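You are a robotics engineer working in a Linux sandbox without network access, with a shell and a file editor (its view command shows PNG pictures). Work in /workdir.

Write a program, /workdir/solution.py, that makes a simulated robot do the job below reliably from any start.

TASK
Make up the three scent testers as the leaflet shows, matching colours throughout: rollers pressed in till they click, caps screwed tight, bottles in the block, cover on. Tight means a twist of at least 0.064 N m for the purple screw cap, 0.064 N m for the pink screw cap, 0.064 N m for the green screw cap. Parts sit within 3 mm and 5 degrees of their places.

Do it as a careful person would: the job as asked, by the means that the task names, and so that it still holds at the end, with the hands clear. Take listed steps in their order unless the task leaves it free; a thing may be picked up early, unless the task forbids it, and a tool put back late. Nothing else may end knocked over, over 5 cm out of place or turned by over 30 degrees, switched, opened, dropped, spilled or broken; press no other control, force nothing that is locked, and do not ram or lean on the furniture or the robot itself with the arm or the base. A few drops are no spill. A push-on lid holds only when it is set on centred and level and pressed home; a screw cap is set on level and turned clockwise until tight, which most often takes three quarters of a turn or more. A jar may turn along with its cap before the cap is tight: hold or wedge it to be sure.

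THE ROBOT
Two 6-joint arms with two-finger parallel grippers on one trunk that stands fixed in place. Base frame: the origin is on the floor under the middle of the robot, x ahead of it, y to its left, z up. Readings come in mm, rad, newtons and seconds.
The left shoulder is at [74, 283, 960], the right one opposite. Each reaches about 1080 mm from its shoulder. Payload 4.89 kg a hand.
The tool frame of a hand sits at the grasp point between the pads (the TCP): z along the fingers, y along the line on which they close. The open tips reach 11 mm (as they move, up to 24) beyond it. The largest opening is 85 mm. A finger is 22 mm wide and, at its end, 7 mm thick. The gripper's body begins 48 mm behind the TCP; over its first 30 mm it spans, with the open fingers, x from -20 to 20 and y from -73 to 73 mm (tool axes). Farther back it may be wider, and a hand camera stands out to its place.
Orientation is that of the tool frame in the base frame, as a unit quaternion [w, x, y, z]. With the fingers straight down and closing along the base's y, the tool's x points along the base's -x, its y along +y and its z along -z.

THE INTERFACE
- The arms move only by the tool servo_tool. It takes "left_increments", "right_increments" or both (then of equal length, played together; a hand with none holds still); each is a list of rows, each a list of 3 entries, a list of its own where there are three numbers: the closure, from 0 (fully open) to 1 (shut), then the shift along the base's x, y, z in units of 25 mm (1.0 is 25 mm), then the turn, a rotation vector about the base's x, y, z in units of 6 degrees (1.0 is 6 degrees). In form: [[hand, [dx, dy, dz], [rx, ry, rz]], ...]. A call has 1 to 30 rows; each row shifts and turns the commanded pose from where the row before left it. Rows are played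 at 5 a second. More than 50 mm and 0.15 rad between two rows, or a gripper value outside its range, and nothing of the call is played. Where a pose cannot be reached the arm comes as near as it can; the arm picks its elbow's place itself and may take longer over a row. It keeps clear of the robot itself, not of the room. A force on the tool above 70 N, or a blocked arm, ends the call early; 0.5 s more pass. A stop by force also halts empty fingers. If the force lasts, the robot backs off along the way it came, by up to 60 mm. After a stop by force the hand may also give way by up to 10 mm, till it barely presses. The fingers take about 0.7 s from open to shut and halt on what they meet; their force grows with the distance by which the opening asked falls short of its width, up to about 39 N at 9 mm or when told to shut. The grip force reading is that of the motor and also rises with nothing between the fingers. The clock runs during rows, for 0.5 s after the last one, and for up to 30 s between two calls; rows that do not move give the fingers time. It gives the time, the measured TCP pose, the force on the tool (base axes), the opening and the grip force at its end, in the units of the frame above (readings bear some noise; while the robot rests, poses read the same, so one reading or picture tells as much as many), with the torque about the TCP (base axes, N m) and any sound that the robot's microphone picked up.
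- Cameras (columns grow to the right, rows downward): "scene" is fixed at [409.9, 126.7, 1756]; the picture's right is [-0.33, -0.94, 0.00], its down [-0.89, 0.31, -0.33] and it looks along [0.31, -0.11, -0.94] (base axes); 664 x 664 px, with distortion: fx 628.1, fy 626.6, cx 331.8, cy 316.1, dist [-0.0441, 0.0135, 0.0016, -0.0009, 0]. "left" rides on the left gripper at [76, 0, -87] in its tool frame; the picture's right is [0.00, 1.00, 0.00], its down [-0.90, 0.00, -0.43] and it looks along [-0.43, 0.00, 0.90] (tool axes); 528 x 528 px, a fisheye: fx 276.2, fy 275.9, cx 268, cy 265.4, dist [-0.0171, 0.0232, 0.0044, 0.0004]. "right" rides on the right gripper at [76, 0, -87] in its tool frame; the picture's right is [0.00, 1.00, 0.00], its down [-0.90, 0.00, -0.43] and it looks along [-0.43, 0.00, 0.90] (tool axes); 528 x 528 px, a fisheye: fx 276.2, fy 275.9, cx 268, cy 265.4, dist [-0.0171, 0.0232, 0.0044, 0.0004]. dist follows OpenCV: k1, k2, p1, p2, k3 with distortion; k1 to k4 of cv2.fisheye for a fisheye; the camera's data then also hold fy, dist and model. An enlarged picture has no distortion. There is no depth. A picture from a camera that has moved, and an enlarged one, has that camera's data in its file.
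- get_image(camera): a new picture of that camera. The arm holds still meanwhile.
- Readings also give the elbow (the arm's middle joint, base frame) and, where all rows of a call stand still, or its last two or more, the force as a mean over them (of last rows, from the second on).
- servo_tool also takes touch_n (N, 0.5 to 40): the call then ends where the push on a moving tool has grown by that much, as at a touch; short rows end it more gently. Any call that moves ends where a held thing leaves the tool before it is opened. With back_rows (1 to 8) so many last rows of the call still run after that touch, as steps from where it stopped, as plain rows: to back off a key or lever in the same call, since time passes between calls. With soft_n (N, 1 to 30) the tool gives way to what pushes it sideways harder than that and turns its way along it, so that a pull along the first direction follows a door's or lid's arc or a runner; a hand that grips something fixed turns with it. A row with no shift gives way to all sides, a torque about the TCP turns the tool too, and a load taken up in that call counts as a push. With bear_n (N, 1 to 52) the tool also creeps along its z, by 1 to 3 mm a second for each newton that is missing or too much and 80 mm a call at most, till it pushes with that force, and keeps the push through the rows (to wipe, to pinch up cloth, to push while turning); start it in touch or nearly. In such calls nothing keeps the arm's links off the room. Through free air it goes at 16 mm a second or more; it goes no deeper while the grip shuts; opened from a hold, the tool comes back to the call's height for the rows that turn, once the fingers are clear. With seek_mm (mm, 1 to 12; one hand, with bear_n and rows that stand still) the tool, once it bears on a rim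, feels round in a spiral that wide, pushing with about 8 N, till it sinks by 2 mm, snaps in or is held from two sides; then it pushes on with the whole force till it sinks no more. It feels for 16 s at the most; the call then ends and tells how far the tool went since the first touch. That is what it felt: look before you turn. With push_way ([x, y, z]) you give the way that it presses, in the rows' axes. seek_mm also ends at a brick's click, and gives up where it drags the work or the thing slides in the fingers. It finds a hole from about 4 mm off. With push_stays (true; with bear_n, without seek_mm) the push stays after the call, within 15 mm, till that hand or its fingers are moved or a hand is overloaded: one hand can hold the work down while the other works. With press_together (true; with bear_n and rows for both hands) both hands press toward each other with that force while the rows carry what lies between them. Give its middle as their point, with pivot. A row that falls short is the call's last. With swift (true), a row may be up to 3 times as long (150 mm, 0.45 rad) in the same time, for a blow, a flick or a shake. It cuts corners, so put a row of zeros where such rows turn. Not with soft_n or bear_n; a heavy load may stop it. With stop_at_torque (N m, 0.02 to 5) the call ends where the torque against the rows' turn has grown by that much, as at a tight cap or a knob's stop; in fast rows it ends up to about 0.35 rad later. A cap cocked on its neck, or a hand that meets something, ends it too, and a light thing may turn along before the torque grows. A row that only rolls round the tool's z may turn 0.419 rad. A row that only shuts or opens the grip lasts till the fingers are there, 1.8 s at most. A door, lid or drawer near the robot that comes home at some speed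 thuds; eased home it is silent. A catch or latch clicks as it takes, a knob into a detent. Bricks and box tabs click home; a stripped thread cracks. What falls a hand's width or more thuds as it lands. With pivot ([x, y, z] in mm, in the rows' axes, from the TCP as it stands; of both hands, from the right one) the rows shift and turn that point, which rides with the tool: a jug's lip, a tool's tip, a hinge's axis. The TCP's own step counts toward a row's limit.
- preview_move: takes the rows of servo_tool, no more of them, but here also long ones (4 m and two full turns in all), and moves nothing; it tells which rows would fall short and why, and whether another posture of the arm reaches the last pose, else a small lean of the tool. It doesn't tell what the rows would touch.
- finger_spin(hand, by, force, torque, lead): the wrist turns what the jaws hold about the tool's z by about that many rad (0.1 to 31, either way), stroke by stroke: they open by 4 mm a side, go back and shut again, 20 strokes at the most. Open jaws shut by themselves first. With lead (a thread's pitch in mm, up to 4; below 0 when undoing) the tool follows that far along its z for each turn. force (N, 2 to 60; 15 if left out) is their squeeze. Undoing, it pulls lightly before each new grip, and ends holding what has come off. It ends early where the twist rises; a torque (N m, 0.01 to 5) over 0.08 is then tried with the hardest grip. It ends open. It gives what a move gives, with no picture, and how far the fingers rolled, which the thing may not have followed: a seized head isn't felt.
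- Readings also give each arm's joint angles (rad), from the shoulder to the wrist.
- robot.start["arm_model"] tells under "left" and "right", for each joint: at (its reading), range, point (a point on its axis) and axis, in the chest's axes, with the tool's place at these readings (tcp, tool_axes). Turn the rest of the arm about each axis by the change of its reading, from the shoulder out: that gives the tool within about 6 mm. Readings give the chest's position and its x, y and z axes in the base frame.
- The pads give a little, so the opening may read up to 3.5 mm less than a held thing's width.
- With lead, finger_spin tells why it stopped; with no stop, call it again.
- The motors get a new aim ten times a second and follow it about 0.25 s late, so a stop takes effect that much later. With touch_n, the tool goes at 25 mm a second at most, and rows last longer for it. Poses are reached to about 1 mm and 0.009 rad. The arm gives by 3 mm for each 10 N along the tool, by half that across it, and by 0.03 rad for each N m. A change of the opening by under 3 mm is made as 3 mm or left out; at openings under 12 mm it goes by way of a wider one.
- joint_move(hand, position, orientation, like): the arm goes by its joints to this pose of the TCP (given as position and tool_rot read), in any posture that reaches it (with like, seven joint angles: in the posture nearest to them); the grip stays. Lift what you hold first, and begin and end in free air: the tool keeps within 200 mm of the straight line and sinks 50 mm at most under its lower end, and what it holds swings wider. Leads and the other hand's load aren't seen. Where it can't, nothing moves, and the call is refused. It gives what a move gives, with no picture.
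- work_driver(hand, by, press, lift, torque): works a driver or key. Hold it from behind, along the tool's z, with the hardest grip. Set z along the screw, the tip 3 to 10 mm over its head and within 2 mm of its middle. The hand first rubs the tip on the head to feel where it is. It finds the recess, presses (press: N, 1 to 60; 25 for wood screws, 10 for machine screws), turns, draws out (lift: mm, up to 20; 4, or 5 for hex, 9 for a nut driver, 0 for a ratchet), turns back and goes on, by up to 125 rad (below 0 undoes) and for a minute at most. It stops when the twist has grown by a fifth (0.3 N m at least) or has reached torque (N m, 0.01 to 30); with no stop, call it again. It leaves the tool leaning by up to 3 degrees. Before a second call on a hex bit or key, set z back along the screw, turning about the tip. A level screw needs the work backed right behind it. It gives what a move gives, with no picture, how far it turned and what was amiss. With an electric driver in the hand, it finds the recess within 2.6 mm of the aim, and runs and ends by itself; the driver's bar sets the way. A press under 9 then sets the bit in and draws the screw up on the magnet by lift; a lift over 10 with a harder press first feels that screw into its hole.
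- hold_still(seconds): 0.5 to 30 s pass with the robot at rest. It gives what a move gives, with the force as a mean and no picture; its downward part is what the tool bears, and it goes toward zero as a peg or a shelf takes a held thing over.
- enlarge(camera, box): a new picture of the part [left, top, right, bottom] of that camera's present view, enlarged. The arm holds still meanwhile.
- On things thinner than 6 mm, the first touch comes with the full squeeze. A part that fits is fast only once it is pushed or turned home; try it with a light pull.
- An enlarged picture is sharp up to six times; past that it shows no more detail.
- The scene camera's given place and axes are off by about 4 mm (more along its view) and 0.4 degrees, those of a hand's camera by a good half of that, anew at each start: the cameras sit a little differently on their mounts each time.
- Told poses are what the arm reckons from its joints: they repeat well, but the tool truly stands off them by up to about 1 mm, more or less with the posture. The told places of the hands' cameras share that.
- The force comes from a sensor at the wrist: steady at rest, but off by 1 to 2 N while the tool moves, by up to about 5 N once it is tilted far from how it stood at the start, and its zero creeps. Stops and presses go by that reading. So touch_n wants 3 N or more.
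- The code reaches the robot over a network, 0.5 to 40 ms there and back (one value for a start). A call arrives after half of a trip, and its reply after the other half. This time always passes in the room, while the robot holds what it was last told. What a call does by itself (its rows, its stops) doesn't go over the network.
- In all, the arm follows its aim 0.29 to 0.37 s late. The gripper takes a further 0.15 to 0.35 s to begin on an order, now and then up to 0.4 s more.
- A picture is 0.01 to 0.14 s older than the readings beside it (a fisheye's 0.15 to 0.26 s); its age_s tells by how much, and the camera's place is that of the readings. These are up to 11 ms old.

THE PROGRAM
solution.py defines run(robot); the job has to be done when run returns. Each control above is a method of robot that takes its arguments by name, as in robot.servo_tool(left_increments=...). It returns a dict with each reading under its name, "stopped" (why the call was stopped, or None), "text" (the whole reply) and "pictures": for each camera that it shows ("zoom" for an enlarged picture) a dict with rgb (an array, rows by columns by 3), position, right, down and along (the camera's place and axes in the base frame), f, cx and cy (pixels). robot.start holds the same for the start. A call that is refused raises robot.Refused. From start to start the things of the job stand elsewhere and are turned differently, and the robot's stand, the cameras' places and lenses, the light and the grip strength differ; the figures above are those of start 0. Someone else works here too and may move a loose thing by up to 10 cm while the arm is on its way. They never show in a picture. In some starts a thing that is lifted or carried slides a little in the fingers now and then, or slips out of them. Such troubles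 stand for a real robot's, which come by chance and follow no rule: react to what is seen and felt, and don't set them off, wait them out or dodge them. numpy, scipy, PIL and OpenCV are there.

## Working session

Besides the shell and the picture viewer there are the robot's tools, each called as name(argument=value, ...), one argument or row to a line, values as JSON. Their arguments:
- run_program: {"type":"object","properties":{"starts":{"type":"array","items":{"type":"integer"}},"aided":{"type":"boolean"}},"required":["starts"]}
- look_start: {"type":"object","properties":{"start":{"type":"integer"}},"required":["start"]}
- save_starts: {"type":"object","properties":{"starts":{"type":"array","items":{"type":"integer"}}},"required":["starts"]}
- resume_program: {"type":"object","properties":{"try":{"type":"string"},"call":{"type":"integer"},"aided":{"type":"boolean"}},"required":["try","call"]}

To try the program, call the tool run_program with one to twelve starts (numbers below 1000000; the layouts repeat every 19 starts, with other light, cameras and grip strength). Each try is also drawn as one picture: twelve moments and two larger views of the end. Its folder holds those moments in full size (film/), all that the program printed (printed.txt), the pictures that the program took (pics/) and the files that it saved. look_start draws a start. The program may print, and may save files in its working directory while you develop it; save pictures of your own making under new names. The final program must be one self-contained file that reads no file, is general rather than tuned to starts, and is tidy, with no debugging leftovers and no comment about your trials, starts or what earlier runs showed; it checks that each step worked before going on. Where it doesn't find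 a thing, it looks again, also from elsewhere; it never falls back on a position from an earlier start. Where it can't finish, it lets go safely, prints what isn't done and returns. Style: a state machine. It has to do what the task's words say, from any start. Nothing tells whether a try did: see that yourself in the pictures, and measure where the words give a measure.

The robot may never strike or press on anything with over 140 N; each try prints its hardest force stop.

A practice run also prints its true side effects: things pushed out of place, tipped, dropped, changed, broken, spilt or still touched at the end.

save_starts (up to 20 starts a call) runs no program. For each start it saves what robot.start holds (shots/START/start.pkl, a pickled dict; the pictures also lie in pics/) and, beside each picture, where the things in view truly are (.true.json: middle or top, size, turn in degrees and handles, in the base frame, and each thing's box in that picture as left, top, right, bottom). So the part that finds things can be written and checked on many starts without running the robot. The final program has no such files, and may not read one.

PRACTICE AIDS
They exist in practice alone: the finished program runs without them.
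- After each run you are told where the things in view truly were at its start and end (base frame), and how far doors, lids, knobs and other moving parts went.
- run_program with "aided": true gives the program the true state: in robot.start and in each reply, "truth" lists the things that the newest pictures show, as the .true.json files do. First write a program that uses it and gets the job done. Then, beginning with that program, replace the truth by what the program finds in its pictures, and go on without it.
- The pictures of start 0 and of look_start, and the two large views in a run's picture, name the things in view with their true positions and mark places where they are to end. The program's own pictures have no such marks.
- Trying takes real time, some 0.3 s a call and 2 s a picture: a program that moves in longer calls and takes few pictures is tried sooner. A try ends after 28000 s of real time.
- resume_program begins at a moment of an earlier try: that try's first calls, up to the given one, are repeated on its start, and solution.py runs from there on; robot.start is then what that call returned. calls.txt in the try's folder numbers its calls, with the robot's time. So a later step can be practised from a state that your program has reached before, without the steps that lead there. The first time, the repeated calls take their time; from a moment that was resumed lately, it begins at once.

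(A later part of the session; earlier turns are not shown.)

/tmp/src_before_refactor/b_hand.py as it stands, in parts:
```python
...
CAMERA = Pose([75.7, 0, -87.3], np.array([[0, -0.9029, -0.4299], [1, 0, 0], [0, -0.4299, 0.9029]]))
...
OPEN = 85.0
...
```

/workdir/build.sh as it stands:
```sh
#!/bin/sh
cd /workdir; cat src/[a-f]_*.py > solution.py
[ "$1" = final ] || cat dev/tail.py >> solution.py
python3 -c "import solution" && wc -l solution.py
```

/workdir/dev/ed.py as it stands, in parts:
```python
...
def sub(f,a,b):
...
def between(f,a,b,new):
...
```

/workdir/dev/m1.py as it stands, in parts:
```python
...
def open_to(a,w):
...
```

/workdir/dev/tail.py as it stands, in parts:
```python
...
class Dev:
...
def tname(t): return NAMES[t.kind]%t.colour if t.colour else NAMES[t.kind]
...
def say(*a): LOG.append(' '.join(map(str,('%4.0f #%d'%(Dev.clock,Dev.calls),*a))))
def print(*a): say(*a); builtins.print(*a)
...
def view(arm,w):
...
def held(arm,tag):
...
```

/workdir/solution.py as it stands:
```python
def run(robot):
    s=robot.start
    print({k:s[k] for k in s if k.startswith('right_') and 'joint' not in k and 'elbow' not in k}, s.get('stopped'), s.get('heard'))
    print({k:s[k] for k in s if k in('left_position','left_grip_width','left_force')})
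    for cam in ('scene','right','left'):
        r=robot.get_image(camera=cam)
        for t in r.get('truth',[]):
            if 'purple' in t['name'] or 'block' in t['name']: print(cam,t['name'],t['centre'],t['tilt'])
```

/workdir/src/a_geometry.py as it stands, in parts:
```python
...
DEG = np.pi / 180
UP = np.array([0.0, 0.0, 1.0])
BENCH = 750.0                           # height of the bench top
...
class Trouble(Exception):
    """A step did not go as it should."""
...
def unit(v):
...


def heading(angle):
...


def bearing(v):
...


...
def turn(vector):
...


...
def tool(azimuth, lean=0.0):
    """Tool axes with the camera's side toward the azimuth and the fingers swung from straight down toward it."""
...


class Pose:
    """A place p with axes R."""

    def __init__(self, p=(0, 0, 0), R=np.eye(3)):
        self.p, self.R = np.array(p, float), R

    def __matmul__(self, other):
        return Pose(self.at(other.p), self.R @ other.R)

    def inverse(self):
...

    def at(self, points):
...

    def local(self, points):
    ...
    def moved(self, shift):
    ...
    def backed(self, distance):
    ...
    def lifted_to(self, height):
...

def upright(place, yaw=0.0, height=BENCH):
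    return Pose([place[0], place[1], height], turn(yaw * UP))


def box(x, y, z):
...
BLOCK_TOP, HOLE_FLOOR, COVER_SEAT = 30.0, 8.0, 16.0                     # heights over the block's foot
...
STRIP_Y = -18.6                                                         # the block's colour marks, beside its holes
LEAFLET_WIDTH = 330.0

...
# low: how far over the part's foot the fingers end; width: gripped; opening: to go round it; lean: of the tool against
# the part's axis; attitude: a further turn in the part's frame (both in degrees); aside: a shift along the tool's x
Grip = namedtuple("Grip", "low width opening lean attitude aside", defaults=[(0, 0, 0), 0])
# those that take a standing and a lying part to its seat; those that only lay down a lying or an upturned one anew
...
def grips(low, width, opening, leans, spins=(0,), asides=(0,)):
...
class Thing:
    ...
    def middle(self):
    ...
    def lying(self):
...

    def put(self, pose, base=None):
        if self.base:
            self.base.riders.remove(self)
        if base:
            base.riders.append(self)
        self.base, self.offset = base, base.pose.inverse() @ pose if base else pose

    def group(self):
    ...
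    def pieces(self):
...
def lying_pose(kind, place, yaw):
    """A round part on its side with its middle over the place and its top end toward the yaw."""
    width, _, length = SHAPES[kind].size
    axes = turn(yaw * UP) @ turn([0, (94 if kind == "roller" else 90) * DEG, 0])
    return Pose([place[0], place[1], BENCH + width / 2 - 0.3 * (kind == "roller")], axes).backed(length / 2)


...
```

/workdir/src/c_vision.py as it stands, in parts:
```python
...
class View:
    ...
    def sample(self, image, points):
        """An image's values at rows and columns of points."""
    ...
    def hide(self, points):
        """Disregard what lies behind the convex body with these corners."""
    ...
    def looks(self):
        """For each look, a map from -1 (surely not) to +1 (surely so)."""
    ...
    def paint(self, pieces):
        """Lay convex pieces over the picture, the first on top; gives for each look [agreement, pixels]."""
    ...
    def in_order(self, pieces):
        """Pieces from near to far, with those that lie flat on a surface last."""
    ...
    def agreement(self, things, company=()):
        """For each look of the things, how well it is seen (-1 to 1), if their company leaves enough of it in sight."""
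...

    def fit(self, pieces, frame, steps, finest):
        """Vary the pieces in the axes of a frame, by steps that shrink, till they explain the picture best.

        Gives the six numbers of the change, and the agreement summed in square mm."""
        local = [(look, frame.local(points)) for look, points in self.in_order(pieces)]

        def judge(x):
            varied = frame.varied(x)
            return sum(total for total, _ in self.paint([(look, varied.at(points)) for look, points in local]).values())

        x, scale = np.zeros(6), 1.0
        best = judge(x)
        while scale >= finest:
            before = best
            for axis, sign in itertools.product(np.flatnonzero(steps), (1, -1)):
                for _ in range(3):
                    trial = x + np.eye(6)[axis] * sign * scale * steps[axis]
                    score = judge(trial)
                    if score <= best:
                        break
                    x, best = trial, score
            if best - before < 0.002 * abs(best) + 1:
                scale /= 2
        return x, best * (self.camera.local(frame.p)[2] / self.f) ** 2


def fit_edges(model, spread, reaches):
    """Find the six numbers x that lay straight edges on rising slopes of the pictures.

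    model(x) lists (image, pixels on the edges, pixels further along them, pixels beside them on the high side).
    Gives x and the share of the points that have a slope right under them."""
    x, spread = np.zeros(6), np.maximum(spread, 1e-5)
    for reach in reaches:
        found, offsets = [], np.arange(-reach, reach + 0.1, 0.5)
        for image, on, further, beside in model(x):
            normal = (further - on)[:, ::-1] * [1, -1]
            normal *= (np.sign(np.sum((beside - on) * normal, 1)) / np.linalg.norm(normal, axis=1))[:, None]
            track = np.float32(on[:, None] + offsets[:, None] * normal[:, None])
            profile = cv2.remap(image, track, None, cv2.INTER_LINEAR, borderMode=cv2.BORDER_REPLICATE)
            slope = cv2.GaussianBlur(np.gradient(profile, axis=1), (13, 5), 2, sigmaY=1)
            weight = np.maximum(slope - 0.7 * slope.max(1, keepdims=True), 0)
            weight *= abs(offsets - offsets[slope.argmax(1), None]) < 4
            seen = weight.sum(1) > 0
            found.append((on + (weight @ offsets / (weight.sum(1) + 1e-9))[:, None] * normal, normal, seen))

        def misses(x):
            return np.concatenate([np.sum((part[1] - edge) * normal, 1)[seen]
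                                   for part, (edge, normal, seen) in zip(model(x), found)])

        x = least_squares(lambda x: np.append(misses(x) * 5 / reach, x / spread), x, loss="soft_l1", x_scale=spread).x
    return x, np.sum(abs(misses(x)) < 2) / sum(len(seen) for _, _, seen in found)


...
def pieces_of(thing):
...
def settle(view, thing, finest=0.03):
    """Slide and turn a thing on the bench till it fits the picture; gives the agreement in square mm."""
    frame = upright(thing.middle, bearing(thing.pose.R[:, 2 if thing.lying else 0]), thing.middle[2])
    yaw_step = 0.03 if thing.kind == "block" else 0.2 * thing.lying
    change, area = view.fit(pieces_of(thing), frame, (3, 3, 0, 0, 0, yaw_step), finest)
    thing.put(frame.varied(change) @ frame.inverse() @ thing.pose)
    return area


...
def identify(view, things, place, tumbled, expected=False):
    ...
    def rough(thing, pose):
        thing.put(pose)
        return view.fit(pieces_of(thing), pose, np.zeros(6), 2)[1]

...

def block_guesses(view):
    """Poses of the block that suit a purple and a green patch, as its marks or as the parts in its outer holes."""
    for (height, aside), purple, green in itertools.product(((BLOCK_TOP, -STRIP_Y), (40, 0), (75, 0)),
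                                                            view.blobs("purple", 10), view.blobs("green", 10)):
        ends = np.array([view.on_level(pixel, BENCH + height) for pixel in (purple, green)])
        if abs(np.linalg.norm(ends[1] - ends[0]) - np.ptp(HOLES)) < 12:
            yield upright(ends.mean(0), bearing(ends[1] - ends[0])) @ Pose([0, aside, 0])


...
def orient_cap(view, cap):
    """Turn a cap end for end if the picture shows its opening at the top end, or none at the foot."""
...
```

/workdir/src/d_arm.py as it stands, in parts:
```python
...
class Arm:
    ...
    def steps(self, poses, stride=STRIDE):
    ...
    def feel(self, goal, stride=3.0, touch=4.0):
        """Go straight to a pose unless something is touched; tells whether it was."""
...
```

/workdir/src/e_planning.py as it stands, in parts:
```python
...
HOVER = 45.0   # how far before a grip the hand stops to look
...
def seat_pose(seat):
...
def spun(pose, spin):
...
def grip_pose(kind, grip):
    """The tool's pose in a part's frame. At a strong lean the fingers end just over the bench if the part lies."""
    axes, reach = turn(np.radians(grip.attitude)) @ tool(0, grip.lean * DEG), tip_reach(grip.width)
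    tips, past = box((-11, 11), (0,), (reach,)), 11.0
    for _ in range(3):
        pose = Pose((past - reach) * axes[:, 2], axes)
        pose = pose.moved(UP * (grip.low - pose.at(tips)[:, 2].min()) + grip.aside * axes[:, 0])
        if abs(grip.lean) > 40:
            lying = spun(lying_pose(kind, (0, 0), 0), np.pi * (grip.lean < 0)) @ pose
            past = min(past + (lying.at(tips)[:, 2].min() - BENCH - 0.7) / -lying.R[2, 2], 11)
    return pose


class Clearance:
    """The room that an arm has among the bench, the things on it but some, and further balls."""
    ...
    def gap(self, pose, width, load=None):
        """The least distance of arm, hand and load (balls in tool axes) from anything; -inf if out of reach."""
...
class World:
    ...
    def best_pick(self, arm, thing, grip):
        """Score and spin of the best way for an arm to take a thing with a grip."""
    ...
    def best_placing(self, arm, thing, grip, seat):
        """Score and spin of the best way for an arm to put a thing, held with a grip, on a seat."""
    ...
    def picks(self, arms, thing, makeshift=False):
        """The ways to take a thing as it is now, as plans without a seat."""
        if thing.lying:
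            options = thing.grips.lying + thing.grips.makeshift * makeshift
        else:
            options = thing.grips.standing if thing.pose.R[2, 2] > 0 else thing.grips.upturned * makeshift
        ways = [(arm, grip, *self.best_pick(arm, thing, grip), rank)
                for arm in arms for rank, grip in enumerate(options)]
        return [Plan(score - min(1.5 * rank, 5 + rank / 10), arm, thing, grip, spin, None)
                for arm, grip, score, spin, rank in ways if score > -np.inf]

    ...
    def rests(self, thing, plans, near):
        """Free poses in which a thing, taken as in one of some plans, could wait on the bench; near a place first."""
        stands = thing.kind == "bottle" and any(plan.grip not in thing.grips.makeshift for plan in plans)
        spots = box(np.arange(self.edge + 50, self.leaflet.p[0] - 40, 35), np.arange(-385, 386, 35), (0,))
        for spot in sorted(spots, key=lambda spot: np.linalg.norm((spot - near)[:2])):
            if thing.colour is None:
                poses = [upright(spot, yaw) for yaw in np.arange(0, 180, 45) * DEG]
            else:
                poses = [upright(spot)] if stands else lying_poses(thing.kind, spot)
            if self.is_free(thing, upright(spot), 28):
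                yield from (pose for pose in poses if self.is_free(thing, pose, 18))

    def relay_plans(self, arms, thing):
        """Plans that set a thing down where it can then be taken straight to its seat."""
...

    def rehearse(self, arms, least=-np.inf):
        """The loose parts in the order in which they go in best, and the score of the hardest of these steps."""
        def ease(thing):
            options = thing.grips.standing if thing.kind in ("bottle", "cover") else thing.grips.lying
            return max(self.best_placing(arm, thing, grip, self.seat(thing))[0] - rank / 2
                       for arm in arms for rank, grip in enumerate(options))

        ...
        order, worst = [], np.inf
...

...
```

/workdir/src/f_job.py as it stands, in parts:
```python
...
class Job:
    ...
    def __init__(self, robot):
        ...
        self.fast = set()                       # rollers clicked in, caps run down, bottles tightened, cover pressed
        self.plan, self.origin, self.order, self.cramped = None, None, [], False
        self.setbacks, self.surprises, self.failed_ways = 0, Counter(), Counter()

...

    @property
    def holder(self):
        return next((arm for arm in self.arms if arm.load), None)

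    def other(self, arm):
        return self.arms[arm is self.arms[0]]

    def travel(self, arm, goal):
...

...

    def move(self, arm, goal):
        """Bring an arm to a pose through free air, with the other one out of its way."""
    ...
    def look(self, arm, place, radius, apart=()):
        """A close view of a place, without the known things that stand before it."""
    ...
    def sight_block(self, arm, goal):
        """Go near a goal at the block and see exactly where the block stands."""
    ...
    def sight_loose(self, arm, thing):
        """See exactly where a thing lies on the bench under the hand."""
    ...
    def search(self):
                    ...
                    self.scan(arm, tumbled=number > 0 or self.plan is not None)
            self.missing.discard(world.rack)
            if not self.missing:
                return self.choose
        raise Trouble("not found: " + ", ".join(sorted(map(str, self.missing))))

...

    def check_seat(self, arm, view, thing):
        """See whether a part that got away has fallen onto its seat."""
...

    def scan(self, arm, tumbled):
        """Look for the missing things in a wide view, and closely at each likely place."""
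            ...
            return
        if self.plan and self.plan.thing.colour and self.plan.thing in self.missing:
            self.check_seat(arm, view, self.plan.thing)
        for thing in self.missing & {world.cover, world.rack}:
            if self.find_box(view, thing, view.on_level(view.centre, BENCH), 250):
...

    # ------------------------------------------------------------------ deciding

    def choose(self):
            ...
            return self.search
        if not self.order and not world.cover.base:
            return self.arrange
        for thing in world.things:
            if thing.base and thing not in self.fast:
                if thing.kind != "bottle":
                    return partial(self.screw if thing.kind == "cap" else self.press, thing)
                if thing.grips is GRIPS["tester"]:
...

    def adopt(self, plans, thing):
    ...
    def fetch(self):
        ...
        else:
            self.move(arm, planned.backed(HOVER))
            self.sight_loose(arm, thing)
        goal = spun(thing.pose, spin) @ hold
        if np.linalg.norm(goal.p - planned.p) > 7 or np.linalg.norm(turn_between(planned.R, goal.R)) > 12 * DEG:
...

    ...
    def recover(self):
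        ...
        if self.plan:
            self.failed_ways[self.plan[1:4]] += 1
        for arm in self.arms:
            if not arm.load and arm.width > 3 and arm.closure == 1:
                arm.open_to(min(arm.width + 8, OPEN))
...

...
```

```bash
cd /workdir && for f in runs/0[23]*/log.txt; do if grep -q "slipped" $f; then echo "== $f"; grep -B4 -A0 "slipped out" $f | grep -E "grasp|left the tool|slipped|lifted|held" | cut -c1-170 | sed 's/the commanded pose is now the measured one//; s/the held thing left the tool//' ; fi; done | tail -120
```

```text
== runs/023_start2/log.txt
 610 #352   grasp 22.8 [-0.4  0.4 -0.7]
 611 #353    !! ['stopped in row 3 (left hand): ; '] [694.9, -39.1, 881.3] [-0.4, 0.0, 0.8]
 611 #353 Trouble: the purple bottle slipped out of the fingers
== runs/024_start2/log.txt
 311 #197   grasp 14.4 [0.  0.4 0. ]
 312 #199   lifted err [-0.4  0.  -0.1] 14 tilt 94 tool [ 0.3 -0.  -0.2] w 14.4 F [ 0.4  0.2 -0.4]
 319 #200    !! ['stopped in row 30 (right hand): ; '] [779.7, -230.7, 838.8] [0.1, 0.6, -0.7]
 319 #200 Trouble: the green roller slipped out of the fingers
 614 #373   grasp 22.4 [0.  0.7 0.5]
 615 #374    !! ['stopped in row 3 (left hand): ; '] [703.2, -81.9, 881.5] [0.0, 0.6, 0.1]
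 615 #374 Trouble: the pink bottle slipped out of the fingers
== runs/026_start11/log.txt
 150 #106   grasp 14.1 [-0.1 -0.4 -0.9]
 151 #108   lifted err [-0.4 -1.3 -0.4] 21 tilt 94 tool [-0.5  1.3 -0.3] w 14.1 F [ 0.2  1.5 -1.1]
 154 #109    !! ['stopped in row 11 (left hand): ; '] [736.4, -154.7, 821.3] [0.3, -0.5, -1.1]
 154 #109 Trouble: the pink roller slipped out of the fingers
== runs/026_start7/log.txt
  59 #46   grasp 16.5 [0.3 0.3 0.2]
  60 #47    !! ['stopped in row 3 (right hand): ; '] [666.7, -80.1, 852.3] [-0.2, -0.2, -0.5]
  60 #47 Trouble: the green bottle slipped out of the fingers
 362 #237   grasp 22.9 [ 0.2 -0.9  0.3]
 363 #238    !! ['stopped in row 3 (left hand): ; '] [665.2, -247.3, 808.7] [-0.4, 0.8, -1.9]
 363 #238 Trouble: the pink cap slipped out of the fingers
== runs/026_start9/log.txt
  69 #47   grasp 16.5 [-0.3 -0.2 -0.2]
  70 #48    !! ['stopped in row 3 (left hand): ; '] [856.7, -47.9, 853.7] [-0.5, 0.1, -0.4]
  70 #48 Trouble: the green bottle slipped out of the fingers
 846 #483   grasp 54.0 [-0.9 -0.2  0.5]
 847 #485   lifted err [-0.4  0.9 -0.4] 0 tilt 0 tool [-0.  -0.9 -0.4] w 54.0 F [-0.6 -0.2 -2.3]
 849 #486    !! ['stopped in row 5 (left hand): ; '] [768.4, 268.1, 950.8] [-0.1, -0.2, -0.9]
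 849 #486 Trouble: the cover slipped out of the fingers
== runs/028_start14/log.txt
 137 #91   grasp 16.4 [ 0.3 -0.1  0.6]
 138 #92    !! ['stopped in row 3 (left hand): ; '] [739.7, 260.2, 852.2] [-0.1, 0.1, -0.5]
 138 #92 Trouble: the green bottle slipped out of the fingers
== runs/028_start16/log.txt
 484 #324   grasp 22.8 [ 0.5 -0.2  0.1]
 485 #326   lifted err [ 0.6 -1.2 -0.6] -67 tilt 90 tool [ 0.7  0.8 -1.1] w 22.8 F [ 4.1 -0.2  1.2]
 488 #327    !! ['heard: thud', 'stopped in row 13 (left hand): ; '] [639.3, -92.7, 885.5] [3.7, 0.4
 488 #327 Trouble: the pink cap slipped out of the fingers
== runs/031_start22/log.txt
 128 #88   grasp 16.4 [ 0.3 -0.2 -0.3]
 130 #89    !! ['stopped in row 3 (left hand): ; '] [837.0, 134.0, 852.8] [0.0, 0.0, -0.7]
 130 #89 Trouble: the pink bottle slipped out of the fingers
== runs/031_start24/log.txt
 230 #154   grasp 14.7 [ 0.2 -0.8 -0.3]
 231 #155    !! ['stopped in row 3 (right hand): ; '] [755.0, -373.7, 808.3] [0.1, 0.8, 0.2]
 231 #155 Trouble: the pink roller slipped out of the fingers
== runs/032_start22/log.txt
 131 #89   grasp 16.4 [ 0.  -0.1  0. ]
 132 #91   lifted err [-0.2  0.1  0.3] 0 tilt 0 tool [-0.2 -0.1  0.3] w 16.4 F [-0.5 -0.2 -0.9]
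 134 #92    !! ['stopped in row 6 (left hand): ; '] [778.0, 58.2, 902.6] [-0.3, -0.1, 0.0]
 134 #92 Trouble: the pink bottle slipped out of the fingers
== runs/032_start29/log.txt
 414 #276   grasp 22.8 [ 0.5 -0.3  0. ]
 416 #278   lifted err [ 0.3  0.8 -0.1] 106 tilt 90 tool [ 0.2  0.8 -0.2] w 22.8 F [ 0.  -0.4 -0.6]
 421 #279    !! ['stopped in row 25 (right hand): ; '] [789.9, -144.6, 832.6] [0.6, -0.2, 0.2]
 421 #279 Trouble: the pink cap slipped out of the fingers
```

```bash
cd /workdir && cat dev/inject.py; echo ------; cat dev/inject2.py; echo -----; cat dev/sh.py; echo ----; cat dev/ed.py; echo ----; cat dev/m1.py
```

```text
# ---- fault injection: (kind, is tester, n-th such delivery): (tilt about tool y in deg, height of foot)
SETBACKS=12
INJECT={('bottle',True,1):(55,10),('cap',False,2):(None,90),('roller',False,1):(None,110),('cap',False,4):(None,70)}
COUNT=Counter()
_deliver=Job.deliver
def deliver(job):
    arm=job.holder; t=arm.load; key=(t.kind,t.grips is GRIPS['tester']); COUNT[key]+=1
    what=INJECT.get((*key,COUNT[key]))
    if not what: return _deliver(job)
    tilt,h=what; print('INJECT',t,what)
    if tilt:
        for rest in job.world.rests(t,[job.plan],[job.world.edge+140,200*arm.side,0]):
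            if job.world.is_free(t,upright(rest.p),45): break
        job.move(arm,Pose([*rest.p[:2],arm.pose.p[2]],tool(np.pi)))
        Rm=turn([0,-tilt*DEG,0]); foot=t.pose.p
        arm.follow([Pose(foot+Rm@(arm.pose.p-foot)+UP*(BENCH+h+10-foot[2]),Rm@arm.pose.R)])
    else: arm.follow([arm.pose.moved(UP*(h-32))])
    t.put(None); arm.open_to(50); arm.open_to(50); arm.follow([arm.pose.moved(UP*40)])
    raise Trouble('injected drop')
Job.deliver=deliver
------

# ---- fault injection: lay each roller and cap (and one bottle) at the leaflet's foot first
SETBACKS=14
DONE=set(); RNG=np.random.default_rng(5); PENDING=[]
_next=Job.next_part
def next_part(job):
    w=job.world
    if PENDING: PENDING.clear(); raise Trouble('injected: forget')
    t=next(x for x in job.order if x.base is None)
    if t in DONE or t.kind not in('roller','cap') or sum(x.kind==t.kind for x in DONE)>=3: return _next(job)
    DONE.add(t); picks=w.picks(job.arms,t,True)
    for k in range(60):
        P=lying_pose(t.kind,w.leaflet.at([-20,RNG.uniform(-150,150),0]),RNG.uniform(0,7))
        l=w.leaflet.local(P.at(t.shape.bulk[:,:3])); P=P.moved((-(l[:,0]+t.shape.bulk[:,3]).max()-1.5)*w.leaflet.R[:,0])
        rest=Seat(None,P,0); plans=w.plans(picks,rest,w.placer(t,rest))
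        if plans and all(x.pose is None or x is t or np.linalg.norm((x.middle-P.p)[:2])>50 for x in w.things):
            print('INJECT',t,'yaw %.0f'%(bearing(P.R[:,2])/DEG)); PENDING.append(1); return job.adopt(plans,t)
    return _next(job)
Job.next_part=next_part
_arr=Job.arrange
def arrange(job):
    if PENDING: PENDING.clear()
    return _arr(job)
Job.arrange=arrange
-----
import sys,pickle,glob; sys.path.insert(0,'/workdir/dev')
from ds import save,grid
exec(''.join(open('/workdir/src/'+f).read() for f in('a_geometry.py','b_hand.py','c_vision.py','d_arm.py','e_planning.py')))
np.set_printoptions(precision=1,suppress=True,linewidth=200)
NAMES={'bottle':'%s tester bottle','cap':'%s screw cap','roller':'%s roller','block':'tester block','cover':'clear cover','rack':'roller rack'}
def tname(t): return NAMES[t.kind]%t.colour if t.colour else NAMES[t.kind]
def shots(run):
    out=[]
    for d in pickle.load(open(glob.glob('/workdir/runs/%s*/shots.pkl'%run)[0],'rb')):
        v=View(dict(rgb=cv2.imdecode(d['png'],1),f=d['f'],cx=d['centre'][0],cy=d['centre'][1]),Pose(*d['camera']))
        v.clear=np.unpackbits(d['clear'])[:v.clear.size].reshape(v.clear.shape); T={}
        for k,c,p,b in d['things']:
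            t=Thing(k,c); T[str(t)]=t; t.put(p and Pose(*p),T.get(b))
        v.things=list(T.values()); v.tag=d['tag']; v.call=d['call']; v.truth=d['truth']; v.hand=Pose(*d['hand'][:2]); v.width=d['hand'][2]; v.run=run; out.append(v)
    return out
def draw(im,v,pieces,col=(0,255,255)):
    for look,P in pieces: cv2.polylines(im,[cv2.convexHull(np.int32(v.project(P)*16))],True,col,1,cv2.LINE_AA,4)
def show(v,overlay=True):
    im=v.rgb.copy()
    if overlay:
        im[v.clear==0]=im[v.clear==0]*.8+[0,0,40]
        for t in v.things:
            if t.pose: draw(im,v,t.pieces() or [(0,t.corners()[1::2])])
    cv2.putText(im,'%s %s %d'%(v.run,v.tag,v.call),(4,18),0,.6,(255,255,255),2); return im
if __name__=='__main__':
    S=[v for v in shots(sys.argv[1]) if v.call in eval(sys.argv[2])]
    save('/tmp/a.png',grid([show(v,len(sys.argv)<6) for v in S],int(sys.argv[3]),int(sys.argv[4])))
----
A,B,C,D,E,F=['/workdir/src/'+f for f in('a_geometry.py','b_hand.py','c_vision.py','d_arm.py','e_planning.py','f_job.py')]; T='/workdir/dev/tail.py'
def sub(f,a,b):
    s=open(f).read(); assert s.count(a)==1,(f,a,s.count(a)); open(f,'w').write(s.replace(a,b))
def between(f,a,b,new):
    s=open(f).read(); assert s.count(a)==1,(f,a,s.count(a)); i=s.index(a); j=s.index(b,i+1); open(f,'w').write(s[:i]+new+s[j:])
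----
"""whole job with a kinematic mock robot and perfect vision"""
import sys,time,pickle; sys.path.insert(0,'/workdir/dev')
exec(''.join(open('/workdir/src/'+f).read() for f in('a_geometry.py','b_hand.py','c_vision.py','d_arm.py','e_planning.py','f_job.py')))
np.set_printoptions(precision=0,suppress=True,linewidth=200)
NAMES={'bottle':'%s tester bottle','cap':'%s screw cap','roller':'%s roller','block':'tester block','cover':'clear cover','rack':'roller rack'}
TRUTH=pickle.load(open('/workdir/dev/truth.pkl','rb'))
def true_pose(th,t):
    if th.kind in('roller','cap'): return lying_pose(th.kind,t['centre'],t['yaw']*DEG+np.pi*(th.kind=='cap'))
    return upright(t['centre'],t['yaw']*DEG)
class R:
    class Refused(Exception): pass
    start={h+k:v for h,sg in SIDES.items() for k,v in(('_position',[580,300*sg,1030]),('_tool_rot',[0,0,1,0]),('_grip_width',85),('_force',[0,0,0]),('_ft_torque',[0,0,0]))}
class G: rows=0; log=[]; s=0; rng=None
def play(a,steps,**k):
    for sh,an in steps: a.pose=Pose(a.pose.p+sh,turn(an)@a.pose.R)
    G.rows+=len(steps)
    if 'bear_n' in k:
        a.sounds.append('snap'); a.pose=a.pose.moved(-2.4*UP)
Arm.play=play
def open_to(a,w):
    a.closure=1-w/OPEN
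    if not(w==0 and a.load): a.width=w
Arm.open_to=open_to
def approach(a,g): a.pose=g.moved(7*UP); return True
Arm.approach=approach; Arm.look=lambda *a:None; Arm.view=lambda *a:None
trace_cover=lambda v,p,s:p; trace_block=lambda v,b:True
Job.look=lambda *a:None; Job.sight_loose=lambda *a:None; Job.twist=lambda *a:True
def grasp(j,a,goal,grip,t): a.pose=goal; a.grip=grip; a.width=grip.width; a.closure=1
def lower(j,a,goal,d): a.pose=goal
Job.grasp=grasp; Job.lower=lower
def survey(j):
    T=TRUTH[G.s%19]; w=j.world
    for th in w.things: th.put(true_pose(th,T[NAMES[th.kind]%th.colour if th.colour else NAMES[th.kind]]))
    L=upright(T['leaflet']['centre'],(T['leaflet']['yaw']+90)*DEG); w.set_limits(T['roller rack']['centre'][0]-(230 if G.s%19<2 else 207)+G.rng.uniform(-3,3),L.moved(-89*L.R[:,0]))
    for th in w.things: th.put(th.pose.moved(G.rng.normal(0,1,3)*[1,1,0]))
    if G.s>=38:
        for th in G.rng.choice(w.things,2):
            for k in range(50):
                P=Pose(th.pose.p+G.rng.uniform(30,100)*heading(G.rng.uniform(0,7)),turn(UP*G.rng.uniform(-.5,.5))@th.pose.R)
                if w.is_free(th,P,6): th.put(P); G.log.append('moved '+str(th)); break
    return j.choose
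Job.survey=survey
def scan(j,a,tumbled):
    j.n=getattr(j,'n',0)+1
    if j.n%4==0: j.missing.clear()
Job.scan=scan
_adopt=Job.adopt
def adopt(j,plans,t):
    r=_adopt(j,plans,t); p=j.plan; th=p.thing
    G.log.append('%s%s%s:%s%d(%.0f)'%('' if p.seat.base else 'RELAY-',(th.colour or '')[:2],th.kind[0].upper() if th.colour else th.kind,p.arm.name[0]+'e'*(p.grip.attitude[0]!=0),p.grip.lean,p.score)); return r
Job.adopt=adopt
SETBACKS=4
def print(*a): G.log.append('<<'+' '.join(map(str,a))+'>>')
import builtins
if __name__=='__main__':
  for s in eval(sys.argv[1]):
    G.s,G.rows,G.log,G.rng=s,0,[],np.random.default_rng(s); t0=time.time(); run(R)
    odd=[l for l in G.log[:-1] if l.startswith(('<<','RELAY','moved'))] if len(sys.argv)<3 else G.log[:-1]
    builtins.print(s,'%.0fs'%(time.time()-t0),G.rows,' '.join(odd),'' if 'made up' in G.log[-1] else G.log[-1],flush=True)
```

```bash
cd /workdir && mkdir -p dev/src_034 && cp src/*.py dev/src_034/ && cat > /tmp/e1.py <<'E'
exec(open('/workdir/dev/ed.py').read())
# geometry
sub(A,'''class Pose:
    """A place p with axes R."""''','''def leaning(yaw, tilt):
    """Axes whose z is tilted from the vertical toward the yaw."""
    return turn(yaw * UP) @ turn([0, tilt, 0])


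class Pose:
    """A place p with axes R."""''')
sub(A,'''    axes = turn(yaw * UP) @ turn([0, (94 if kind == "roller" else 90) * DEG, 0])''','''    axes = leaning(yaw, (94 if kind == "roller" else 90) * DEG)''')
sub(A,'''# the part's axis; attitude: a further turn in the part's frame (both in degrees); aside: a shift along the tool's x
Grip = namedtuple("Grip", "low width opening lean attitude aside", defaults=[(0, 0, 0), 0])''','''# the part's axis; attitude: a further turn in the part's frame (both in degrees); aside: a shift along the tool's x;
# shy: how far the hand stays back from all that
Grip = namedtuple("Grip", "low width opening lean attitude aside shy", defaults=[(0, 0, 0), 0, 0])''')
sub(A,'''    def put(self, pose, base=None):''','''    @property
    def perched(self):
        """Whether a loose part rests on or against something other than the bench."""
        rise = self.middle[2] - BENCH - self.shape.size[0 if self.lying else 2] / 2
        return self.base is None and (rise > 3 or 0.25 < abs(self.pose.R[2, 2]) < 0.96)

    def put(self, pose, base=None):''')
# vision
between(C,'''    def fit(self, pieces, frame, steps, finest):''','''def fit_edges(''','''
def fit(views, pieces, frame, steps, finest):
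    """Vary pieces in the axes of a frame, by steps that shrink, till they explain some pictures best.

    Gives the six numbers of the change, and the agreement summed in square mm."""
    orders = [[(look, frame.local(points)) for look, points in view.in_order(pieces)] for view in views]

    def judge(x):
        varied = frame.varied(x)
        return sum(total for view, order in zip(views, orders)
                   for total, _ in view.paint([(look, varied.at(points)) for look, points in order]).values())

    x, scale = np.zeros(6), 1.0
    best = judge(x)
    while scale >= finest:
        before = best
        for axis, sign in itertools.product(np.flatnonzero(steps), (1, -1)):
            for _ in range(3):
                trial = x + np.eye(6)[axis] * sign * scale * steps[axis]
                score = judge(trial)
                if score <= best:
                    break
                x, best = trial, score
        if best - before < 0.002 * abs(best) + 1:
            scale /= 2
    return x, best * (views[0].camera.local(frame.p)[2] / views[0].f) ** 2


''')
sub(C,'view.fit(pieces_of(thing), frame, (3, 3, 0, 0, 0, yaw_step), finest)','fit([view], pieces_of(thing), frame, (3, 3, 0, 0, 0, yaw_step), finest)')
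sub(C,'view.fit(pieces_of(thing), pose, np.zeros(6), 2)[1]','fit([view], pieces_of(thing), pose, np.zeros(6), 2)[1]')
sub(C,'''def block_guesses(view):''','''def pinpoint(views, thing, near):
    """Put a round part in whatever pose near a place suits several pictures best; tells whether they bear it out."""
    def refined(pose, finest):
        thing.put(pose)
        frame = Pose(thing.middle, pose.R)
        change, area = fit(views, pieces_of(thing), frame, (3, 3, 3, 0.2, 0.2, 0), finest)
        pose = frame.varied(change) @ frame.inverse() @ pose
        return area, Pose(pose.p, leaning(bearing(pose.R[:, 2]), np.arccos(np.clip(pose.R[2, 2], -1, 1))))

    span = np.arange(-100, 101, 4)
    grid = upright(near).at(box(span, span, np.arange(6, 110, 4))).reshape(len(span), -1, 3)
    votes = sum(view.sample(cv2.blur(view.looks[thing.colour], (25, 25)), grid) for view in views)
    place = grid.reshape(-1, 3)[votes.argmax()]
    thing.put(Pose())
    heights = [points[:, 2].mean() for look, points in pieces_of(thing) if look == thing.colour]
    poses = [Pose(place, leaning(yaw * DEG, tilt * DEG)).backed(height)
             for height in heights for tilt in range(15, 180, 25) for yaw in range(0, 360, 30)]
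    for count, finest in ((12, 2), (3, 0.5), (1, 0.1), (1, 0.03)):
        tried = sorted((refined(pose, finest) for pose in poses), key=lambda result: -result[0])
        poses = [pose for _, pose in tried[:count]]
    thing.put(poses[0])
    if thing.kind == "cap":
        orient_cap(max(views, key=lambda view: abs(unit(view.camera.p - thing.middle) @ thing.pose.R[:, 2])), thing)
    shares = [view.agreement(thing.group()).get(thing.colour) for view in views]
    return sum(share is not None and share > 0.35 for share in shares) > 1


def block_guesses(view):''')
# planning
sub(E,'''            past = min(past + (lying.at(tips)[:, 2].min() - BENCH - 0.7) / -lying.R[2, 2], 11)
    return pose''','''            past = min(past + (lying.at(tips)[:, 2].min() - BENCH - 0.7) / -lying.R[2, 2], 11)
    return pose.backed(grip.shy)''')
sub(E,'''        ways = [(arm, grip, *self.best_pick(arm, thing, grip), rank)''','''        if thing.perched:
            options = [grip._replace(shy=3) for grip in options]
        ways = [(arm, grip, *self.best_pick(arm, thing, grip), rank)''')
sub(E,'''        stands = thing.kind == "bottle" and any(plan.grip not in thing.grips.makeshift for plan in plans)''','''        stands = thing.kind == "bottle" and {plan.grip._replace(shy=0) for plan in plans} - {*thing.grips.makeshift}''')
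sub(E,'''    def rehearse(self, arms''','''    def viewpoints(self, arms, place):
        """Three arms and tool poses that give slanting views of a place from sides as far apart as may be."""
        options, chosen = [], []
        for arm in arms:
            room = Clearance(self, arm)
            for azimuth, lean in itertools.product(range(0, 360, 20), (-28, -14, 0)):
                axes = tool(azimuth * DEG, lean * DEG)
                pose = Pose(place - axes @ (CAMERA.p + [-62, 0, 232]), axes)
                if room.gap(pose, OPEN) > 25 and room.score([pose], OPEN) > 0:
                    options.append((arm, pose, pose.at(CAMERA.p)))
        while options and len(chosen) < 3:
            taken = [eye for _, _, eye in chosen] or [place + 240 * UP]
            chosen.append(max(options, key=lambda option: cdist([option[2]], taken).min()))
        return [(arm, pose) for arm in arms for viewer, pose, _ in chosen if viewer is arm]

    def rehearse(self, arms''')
# job
sub(F,'''        self.plan, self.origin, self.order, self.cramped = None, None, [], False''','''        self.stray = None                       # the part with which something has just gone wrong
        self.plan, self.origin, self.order, self.cramped = None, None, [], False''')
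sub(F,'''            self.missing.discard(world.rack)
            if not self.missing:''','''            self.missing.discard(world.rack)
            if self.stray and world.block not in self.missing:
                return self.inspect
            if not self.missing:''')
between(F,'''    def check_seat(self, arm, view, thing):''','''    def scan(self''','')
sub(F,'''        if self.plan and self.plan.thing.colour and self.plan.thing in self.missing:
            self.check_seat(arm, view, self.plan.thing)
''','')
sub(F,'''    # ------------------------------------------------------------------ deciding
''','''    def look_round(self, place, thing):
        """Views of a place from several sides, without what is known there of other things."""
        world, views = self.world, []
        known = [other for other in world.things if other.pose and other not in {*self.missing, *thing.group()}]
        for arm, pose in world.viewpoints(self.arms, place):
            arm.open_to(OPEN)
            self.move(arm, pose)
            views.append(arm.look(place, 105))
            views[-1].hide(world.block.pose.at(NAME_PLATE))
            for _, points in (piece for other in known for piece in other.pieces()):
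                views[-1].hide(points)
        return views

    def inspect(self):
        """See whether the stray part has come to rest on its seat, or on or against something else."""
        world, thing, self.stray = self.world, self.stray, None
        seat, before = world.seat(thing), thing.pose
        for near in [thing] * (thing not in self.missing) + [world.block, world.rack, world.cover]:
            views = self.look_round(upright(near.middle).at(35 * UP), thing) if near.pose else []
            if len(views) > 1 and pinpoint(views, thing, near.middle):
                if is_near(thing.pose, seat_pose(seat)):
                    thing.put(seat_pose(seat), seat.base)
                if thing.base or thing.perched:
                    self.missing.discard(thing)
                else:
                    thing.put(before)
                break
            thing.put(before)
        return self.choose

    # ------------------------------------------------------------------ deciding
''')
sub(F,'''        if not self.order and not world.cover.base:''','''        for thing in world.things:
            if thing.pose and thing.perched:
                return self.adopt(world.relay_plans(self.arms, thing), thing)
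        if not self.order and not world.cover.base:''')
sub(F,'''            self.move(arm, planned.backed(HOVER))
            self.sight_loose(arm, thing)''','''            self.move(arm, planned.backed(HOVER))
            if not thing.perched:
                self.sight_loose(arm, thing)''')
sub(F,'''            self.failed_ways[self.plan[1:4]] += 1
''','''            self.failed_ways[self.plan[1:4]] += 1
            self.stray = self.plan.thing if self.plan.thing.colour and not self.plan.thing.base else None
''')
sub(A,'''LEAFLET_WIDTH = 330.0''','''NAME_PLATE = box((-72, 72), (-27,), (0, COVER_SEAT))                    # the block's side that names the scents
LEAFLET_WIDTH = 330.0''')
sub(A,'''def upright(place''','''def is_near(pose, other):
    """Whether two poses have about the same place and z axis."""
    return np.linalg.norm(pose.at(20 * UP) - other.at(20 * UP)) < 4 and pose.R[:, 2] @ other.R[:, 2] > np.cos(12 * DEG)


def upright(place''')
E
python3 /tmp/e1.py && ./build.sh && awk 'length>120' src/*.py; grep -n "\.fit(" dev/*.py | head
```

```text
1890 solution.py
dev/final_034.py:645:    change, area = view.fit(pieces_of(thing), frame, (3, 3, 0, 0, 0, yaw_step), finest)
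dev/final_034.py:667:        return view.fit(pieces_of(thing), pose, np.zeros(6), 2)[1]
dev/h2.py:15:                def rough(p): t.put(p); return v.fit(pieces_of(t),p,np.zeros(6),2)[1]
```

```bash
cd /workdir && cat >> dev/tail.py <<'E'
_pin=pinpoint
def pinpoint(views,t,near):
    t0=time.process_time(); r=_pin(views,t,near); T=Dev.truth.get(tname(t))
    Dev.studies.append(dict(call=Dev.calls,near=near,truth=dict(Dev.truth),thing=[(x.kind,x.colour,(x.offset.p,x.offset.R),x.base and str(x.base)) for x in t.group()],
        views=[dict(png=cv2.imencode('.jpg',v.rgb,[1,97])[1],f=v.f,centre=v.centre,camera=(v.camera.p,v.camera.R),clear=np.packbits(v.clear)) for v in views]))
    pickle.dump(Dev.studies,open('studies.pkl','wb'))
    say('  PINPOINT',t,r,'perched',t.perched,t.middle,'tilt %.0f yaw %.0f'%(np.arccos(t.pose.R[2,2])/DEG,bearing(t.pose.R[:,2])/DEG),'truth',T and (T['centre'],T['tilt'],T['yaw']),[round(float(v.agreement(t.group()).get(t.colour,-9)),2) for v in views],'%.0fs'%(time.process_time()-t0))
    return r
Dev.studies=[]
E
cat > dev/restore.py <<'E'

# ---- begin from a later state: RESTORE=(seated bottles, rollers, caps, tight, stray)
_init2=Job.__init__
def init2(job,robot):
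    _init2(job,robot); w=job.world
    def on(t,base,p): t.base,t.offset=base,Pose(p); base.riders.append(t); job.missing.discard(t)
    B,Rr,Cc,Tt,S=RESTORE
    for c in Rr: on(w.rollers[c],w.bottles[c],UP*ROLLER_SEAT); job.fast.add(w.rollers[c])
    for c in Cc: on(w.caps[c],w.bottles[c],UP*CAP_HOME); job.fast.add(w.caps[c]); w.bottles[c].grips=GRIPS['tester']
    for c in B: on(w.bottles[c],w.block,w.seat(w.bottles[c]).offset.p)
    for c in Tt: job.fast.add(w.bottles[c])
    job.stray=next((t for t in w.things if str(t)==S),None)
    for a in job.arms: a.open_to(OPEN)
Job.__init__=init2
E
cat > dev/inject3.py <<'E'

# ---- fault injection: let parts fall over the block or the rack
SETBACKS=60
RNG=np.random.default_rng(SEED); COUNT=Counter()
_deliver=Job.deliver
def deliver(job):
    arm=job.holder; t=arm.load; w=job.world; key='tester' if t.grips is GRIPS['tester'] else t.kind
    if not job.plan.seat.base or COUNT[t,key]>=TIMES.get(key,0): return _deliver(job)
    COUNT[t,key]+=1; grip,seat=job.plan.grip,job.plan.seat
    _,spin=w.best_placing(arm,t,grip,seat); goal=spun(seat_pose(seat),spin)@t.offset.inverse()
    job.sight_block(arm,goal); goal=spun(seat_pose(seat),spin)@t.offset.inverse(); foot=seat_pose(seat).p; room=Clearance(w,arm)
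    for k in range(300):
        if t.kind=='bottle': p=upright(foot+heading(RNG.uniform(0,7))*RNG.choice([1.5,2.5,4,6,9,13,18])).at(UP*RNG.uniform(34,48))
        elif RNG.random()<.35 and w.rack.pose: p=w.rack.pose.at([RNG.uniform(-60,60),RNG.uniform(-20,20),RNG.uniform(20,30)])
        else: p=w.block.pose.at([RNG.uniform(-70,70),RNG.uniform(-28,28),RNG.uniform(34,50+k/5)])
        G=goal.moved(p-foot)
        if room.gap(G,arm.width+10,arm.held())>(-20 if t.kind=='bottle' else 2): break
    print('INJECT',t,key,w.block.pose.local(p))
    job.move(arm,G.lifted_to(goal.p[2]+seat.depth+14)); arm.feel(G,5)
    t.put(None); arm.open_to(arm.width+9); arm.open_to(arm.width); arm.rise(60)
    raise Trouble('injected drop')
Job.deliver=deliver
E
./build.sh && (echo "RESTORE=(('pink','green'),COLOURS,('purple',),(),'purple bottle'); SEED=1; TIMES={'tester':3,'cap':2}"; cat dev/restore.py dev/inject3.py) >> solution.py && python3 -c "import solution"
```

```text
1899 solution.py
```

resume_program(
  try="034_start107",
  call=405,
  aided=true,
)

```text
start 107: the program ran to its end; ended at 3789 s after 1766 calls; force stops 0; side effects: none; picture: runs/037_start107/film.png
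truly, at the start (base frame, mm): tester block middle [753.0, -33.0, 765.0], turned 176.0 degrees; purple tester bottle middle [671.0, 51.0, 779.0], turned 15.0 degrees; pink tester bottle middle [794.0, 127.0, 779.0], turned -86.0 degrees; green tester bottle middle [683.0, 173.0, 779.0], turned -164.0 degrees; clear cover middle [726.0, 258.0, 789.0], turned -22.0 degrees; purple roller middle [794.0, -314.0, 757.0], turned -10.0 degrees; purple screw cap middle [669.0, -237.0, 761.0], turned -177.0 degrees; pink roller middle [835.0, -226.0, 757.0], turned -122.0 degrees; pink screw cap middle [649.0, -128.0, 761.0], turned -104.0 degrees; green roller middle [647.0, -12.0, 757.0], turned -118.0 degrees; green screw cap middle [740.0, 67.0, 761.0], turned -91.0 degrees; roller rack middle [800.0, -190.0, 756.0], turned -90.0 degrees
truly, at the end (base frame, mm): tester block middle [753.0, -33.0, 765.0], turned 176.0 degrees; purple tester bottle middle [808.0, -33.0, 800.0], turned 83.0 degrees; pink tester bottle middle [753.0, -33.0, 787.0], turned -101.0 degrees; green tester bottle middle [711.0, -30.0, 787.0], turned -180.0 degrees; clear cover middle [726.0, 258.0, 789.0], turned -22.0 degrees; purple screw cap middle [829.0, -29.0, 825.0], turned 165.0 degrees; pink roller middle [753.0, -33.0, 820.0], turned -90.0 degrees; pink screw cap middle [649.0, -128.0, 761.0], turned -104.0 degrees; green roller middle [711.0, -30.0, 820.0], turned -61.0 degrees; green screw cap middle [740.0, 67.0, 761.0], turned -91.0 degrees
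 no way to handle the purple bottle
Trouble: there is no way to handle the purple bottle
Trouble: there is no way to handle the purple bottle
Trouble: there is no way to handle the purple bottle
Trouble: there is no way to handle the purple bottle
Trouble: there is no way to handle the purple bottle
Trouble: there is no way to handle the purple bottle
Trouble: there is no way to handle the purple bottle
Trouble: there is no way to handle the purple bottle
Trouble: there is no way to handle the purple bottle
Trouble: there is no way to handle the purple bottle
Trouble: there is no way to handle the purple bottle
Trouble: there is no way to handle the purple bottle
Trouble: there is no way to handle the purple bottle
Trouble: there is no way to handle the purple bottle
Trouble: there is no way to handle the purple bottle
Trouble: there is no way to handle the purple bottle
Trouble: there is no way to handle the purple bottle
Trouble: there is no way to handle the purple bottle
Trouble: there is no way to handle the purple bottle
Trouble: there is no way to handle the purple bottle
Trouble: there is no way to handle the purple bottle
Trouble: there is no way to handle the purple bottle
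Trouble: there is no way to handle the purple bottle
Trouble: there is no way to handle the purple bottle
Trouble: there is no way to handle the purple bottle
Trouble: there is no way to handle the purple bottle
Trouble: there is no way to handle the purple bottle
Trouble: there is no way to handle the purple bottle
Trouble: there is no way to handle the purple bottle
Trouble: there is no way to handle the purple bottle
Trouble: there is no way to handle the purple bottle
Trouble: there is no way to handle the purple bottle
Trouble: there is no way to handle the purple bottle
Trouble: there is no way to handle the purple bottle
Trouble: there is no way to handle the purple bottle
Trouble: there is no way to handle the purple bottle
Trouble: there is no way to handle the purple bottle
Trouble: there is no way to handle the purple bottle
Trouble: there is no way to handle the purple bottle
Trouble: there is no way to handle the purple bottle
Trouble: there is no way to handle the purple bottle
Trouble: there is no way to handle the purple bottle
Trouble: there is no way to handle the purple bottle
Trouble: there is no way to handle the purple bottle
Trouble: there is no way to handle the purple bottle
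Not done: cover, purple bottle, pink bottle, green bottle, pink cap, green cap
```

```bash
cd /workdir && grep -v "touch" runs/037_start107/log.txt | cut -c1-210 | head -75
```

```text
 664 #13 survey 592.0 [868.  24. 750.]
 673 #20 calibrated [(array([-0.1,  3.6,  2. ]), array([ 0. , -0.2,  0.1])), (array([-0.1,  0.1, -1.2]), array([ 0. , -0. ,  0.1]))]
 691 #39 searched; missing ['purple bottle']
 691 #39        pink cap err [-1.   0.2  0.5] 179 tilt 90
 716 #50   PINPOINT purple bottle True perched False [ 712.6 -146.3  763.2] tilt 89 yaw -139 truth ([713.0, -146.0, 763.0], 90, 130.0) [0.64, 0.74, 0.74] 1s
 745 #68 searched; missing []
 745 #68        purple bottle err [ 0.5 -0.5 -0.5] 90 tilt 90
 745 #68        pink cap err [-1.   0.2  0.5] 179 tilt 90
 745 #68 FETCH purple bottle right 62  24 
 756 #72   hover purple bottle err [-0.8 -0.5 -0.5] 90 tilt 90 {'gl': -0.34, 'pu': 0.72} 
 762 #77   grasp 22.9 [ 0.1 -0.1  0.1]
 770 #80   block [752.7 -33.2] 175.9 z 0.0 err [-0.3 -0.2  0. ] -0 0.94
 770 #80 INJECT purple bottle tester [-30.7   6.4  36. ]
 779 #86 Trouble: injected drop
 788 #89    ** truth moved purple tester bottle [707.0, -183.0, 880.0] -> [782.0, -41.0, 809.0] 56.0 0
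 799 #101 searched; missing []
 799 #101        purple bottle err [  8.3 -16.9 -46.5] -145 tilt 0
 799 #101        pink cap err [-0.6  0.3  0.5] 180 tilt 90
 825 #112   PINPOINT purple bottle True perched True [782.4 -41.2 810. ] tilt 0 yaw 180 truth ([782.0, -41.0, 809.0], 0, 56.0) [0.71, 0.78, 0.45] 1s
 825 #112 FETCH purple bottle left 0  52 to rest [677.  70. 750.]
 845 #120   grasp 22.0 [-0.4  0.4 -0.3]
 846 #122   lifted err [0.7 0.3 1.4] 0 tilt 1 tool [ 0.6 -0.5  1.4] w 22.0 F [ 0.3  0.8 -0.2]
 850 #124   held err [0.6 0.9 1.3] 0 tilt 1 tool [ 0.2 -1.   1.3] w 22.0 F [ 0.   0.5 -0.4]
 854 #127   lowered [ 0.4 -0.3  1.1] F [0.  0.2 1.4]
 858 #130 FETCH purple bottle right 0  26 
 870 #134   hover purple bottle err [ 0.1 -0.3  0. ] 0 tilt 0 {'gl': -0.34, 'pu': 0.35} 
 877 #139   grasp 22.9 [ 0.2 -0.8  0.5]
 895 #147   grasp 24.8 [ 0.4 -0.  -0.6]
 908 #158   twist True [-0.01, 0.07, 0.08, 0.09, 0.12, 0.11, 0.13, 0.11, 0.11, 0.14, 0.42]
 912 #161 TIGHTENED
 920 #164   block [752.  -32.8] 175.8 z 0.0 err [-1.   0.2  0. ] -0 0.90
 920 #164 INJECT purple bottle tester [-58.4  -7.5  38.4]
 928 #170 Trouble: injected drop
 936 #173    ** truth moved purple tester bottle [822.0, -28.0, 881.0] -> [811.0, -30.0, 809.0] 76.0 0
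 951 #186 searched; missing ['purple bottle']
 951 #186        pink cap err [-0.8 -0.1  0.5] 179 tilt 90
 977 #197   PINPOINT purple bottle True perched True [810.6 -30.3 809.1] tilt 1 yaw 3 truth ([811.0, -30.0, 809.0], 0, 76.0) [0.66, 0.8, 0.81] 1s
 977 #197 FETCH purple bottle right 0  52 to rest [ 712. -140.  750.]
 993 #204   grasp 22.9 [ 0.1 -0.3  0.4]
 994 #206   lifted err [-0.2 -1.2 -0.1] 0 tilt 1 tool [-0.5  1.1 -0.1] w 22.9 F [ 0.   0.7 -1. ]
 997 #208   held err [-0.1 -0.7 -0. ] 0 tilt 2 tool [-0.2  0.6 -0. ] w 22.9 F [0.3 0.7 0.3]
1000 #211   lowered [-0.2  0.3  0.3] F [-0.1  1.2  0.8]
1004 #214 FETCH purple bottle left 0  26 
1016 #218   hover purple bottle err [ 0.6 -0.2  0. ] 0 tilt 0 {'gl': -0.35, 'pu': 0.19} 
1023 #223   grasp 22.3 [ 0.   0.1 -0.3]
1026 #226   block [753.1 -33.4] 175.8 z -0.0 err [ 0.1 -0.4 -0. ] -0 0.86
1026 #226 INJECT purple bottle tester [-39.5  -0.3  39.7]
1034 #232 Trouble: injected drop
1037 #234    ** truth moved purple tester bottle [793.0, -38.0, 881.0] -> [808.0, -33.0, 800.0] 83.0 40
1051 #246 searched; missing ['purple bottle', 'cover']
1051 #246        pink cap err [-0.9  0.4  0.5] 179 tilt 90
1076 #257   PINPOINT purple bottle True perched True [807.9 -33.9 799.6] tilt 41 yaw 11 truth ([808.0, -33.0, 800.0], 40, 83.0) [0.7, 0.8, 0.86] 1s
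1085 #260 searched; missing []
1085 #260        pink cap err [-0.9  0.4  0.5] 179 tilt 90
1085 #260 Trouble: there is no way to handle the purple bottle
1102 #274 searched; missing ['purple bottle']
1102 #274        pink cap err [-0.6  0.1  0.5] 180 tilt 90
1126 #285   PINPOINT purple bottle True perched True [808.4 -34.3 799.6] tilt 40 yaw 13 truth ([808.0, -33.0, 800.0], 40, 83.0) [0.67, 0.81, 0.84] 1s
1126 #285 Trouble: there is no way to handle the purple bottle
1150 #300 searched; missing ['purple bottle']
1150 #300        pink cap err [-0.6  0.2  0.5] 179 tilt 90
1174 #311   PINPOINT purple bottle True perched True [808.2 -33.8 799.5] tilt 40 yaw 11 truth ([808.0, -33.0, 800.0], 40, 83.0) [0.68, 0.8, 0.87] 1s
1174 #311 Trouble: there is no way to handle the purple bottle
1199 #326 searched; missing ['purple bottle']
1199 #326        pink cap err [-0.9  0.1  0.5] 179 tilt 90
1223 #337   PINPOINT purple bottle True perched True [808.2 -33.9 799.6] tilt 40 yaw 12 truth ([808.0, -33.0, 800.0], 40, 83.0) [0.73, 0.86, 0.86] 1s
1223 #337 Trouble: there is no way to handle the purple bottle
1247 #352 searched; missing ['purple bottle']
1247 #352        pink cap err [-0.9  0.4  0.5] 180 tilt 90
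1271 #363   PINPOINT purple bottle True perched True [808.1 -33.9 799.3] tilt 40 yaw 11 truth ([808.0, -33.0, 800.0], 40, 83.0) [0.74, 0.86, 0.86] 1s
1271 #363 Trouble: there is no way to handle the purple bottle
1296 #382 searched; missing ['purple bottle']
1296 #382        pink cap err [-0.8 -0.2  0.5] 179 tilt 90
1320 #393   PINPOINT purple bottle True perched True [807.8 -34.1 799.9] tilt 41 yaw 12 truth ([808.0, -33.0, 800.0], 40, 83.0) [0.66, 0.8, 0.85] 1s
1320 #393 Trouble: there is no way to handle the purple bottle
```

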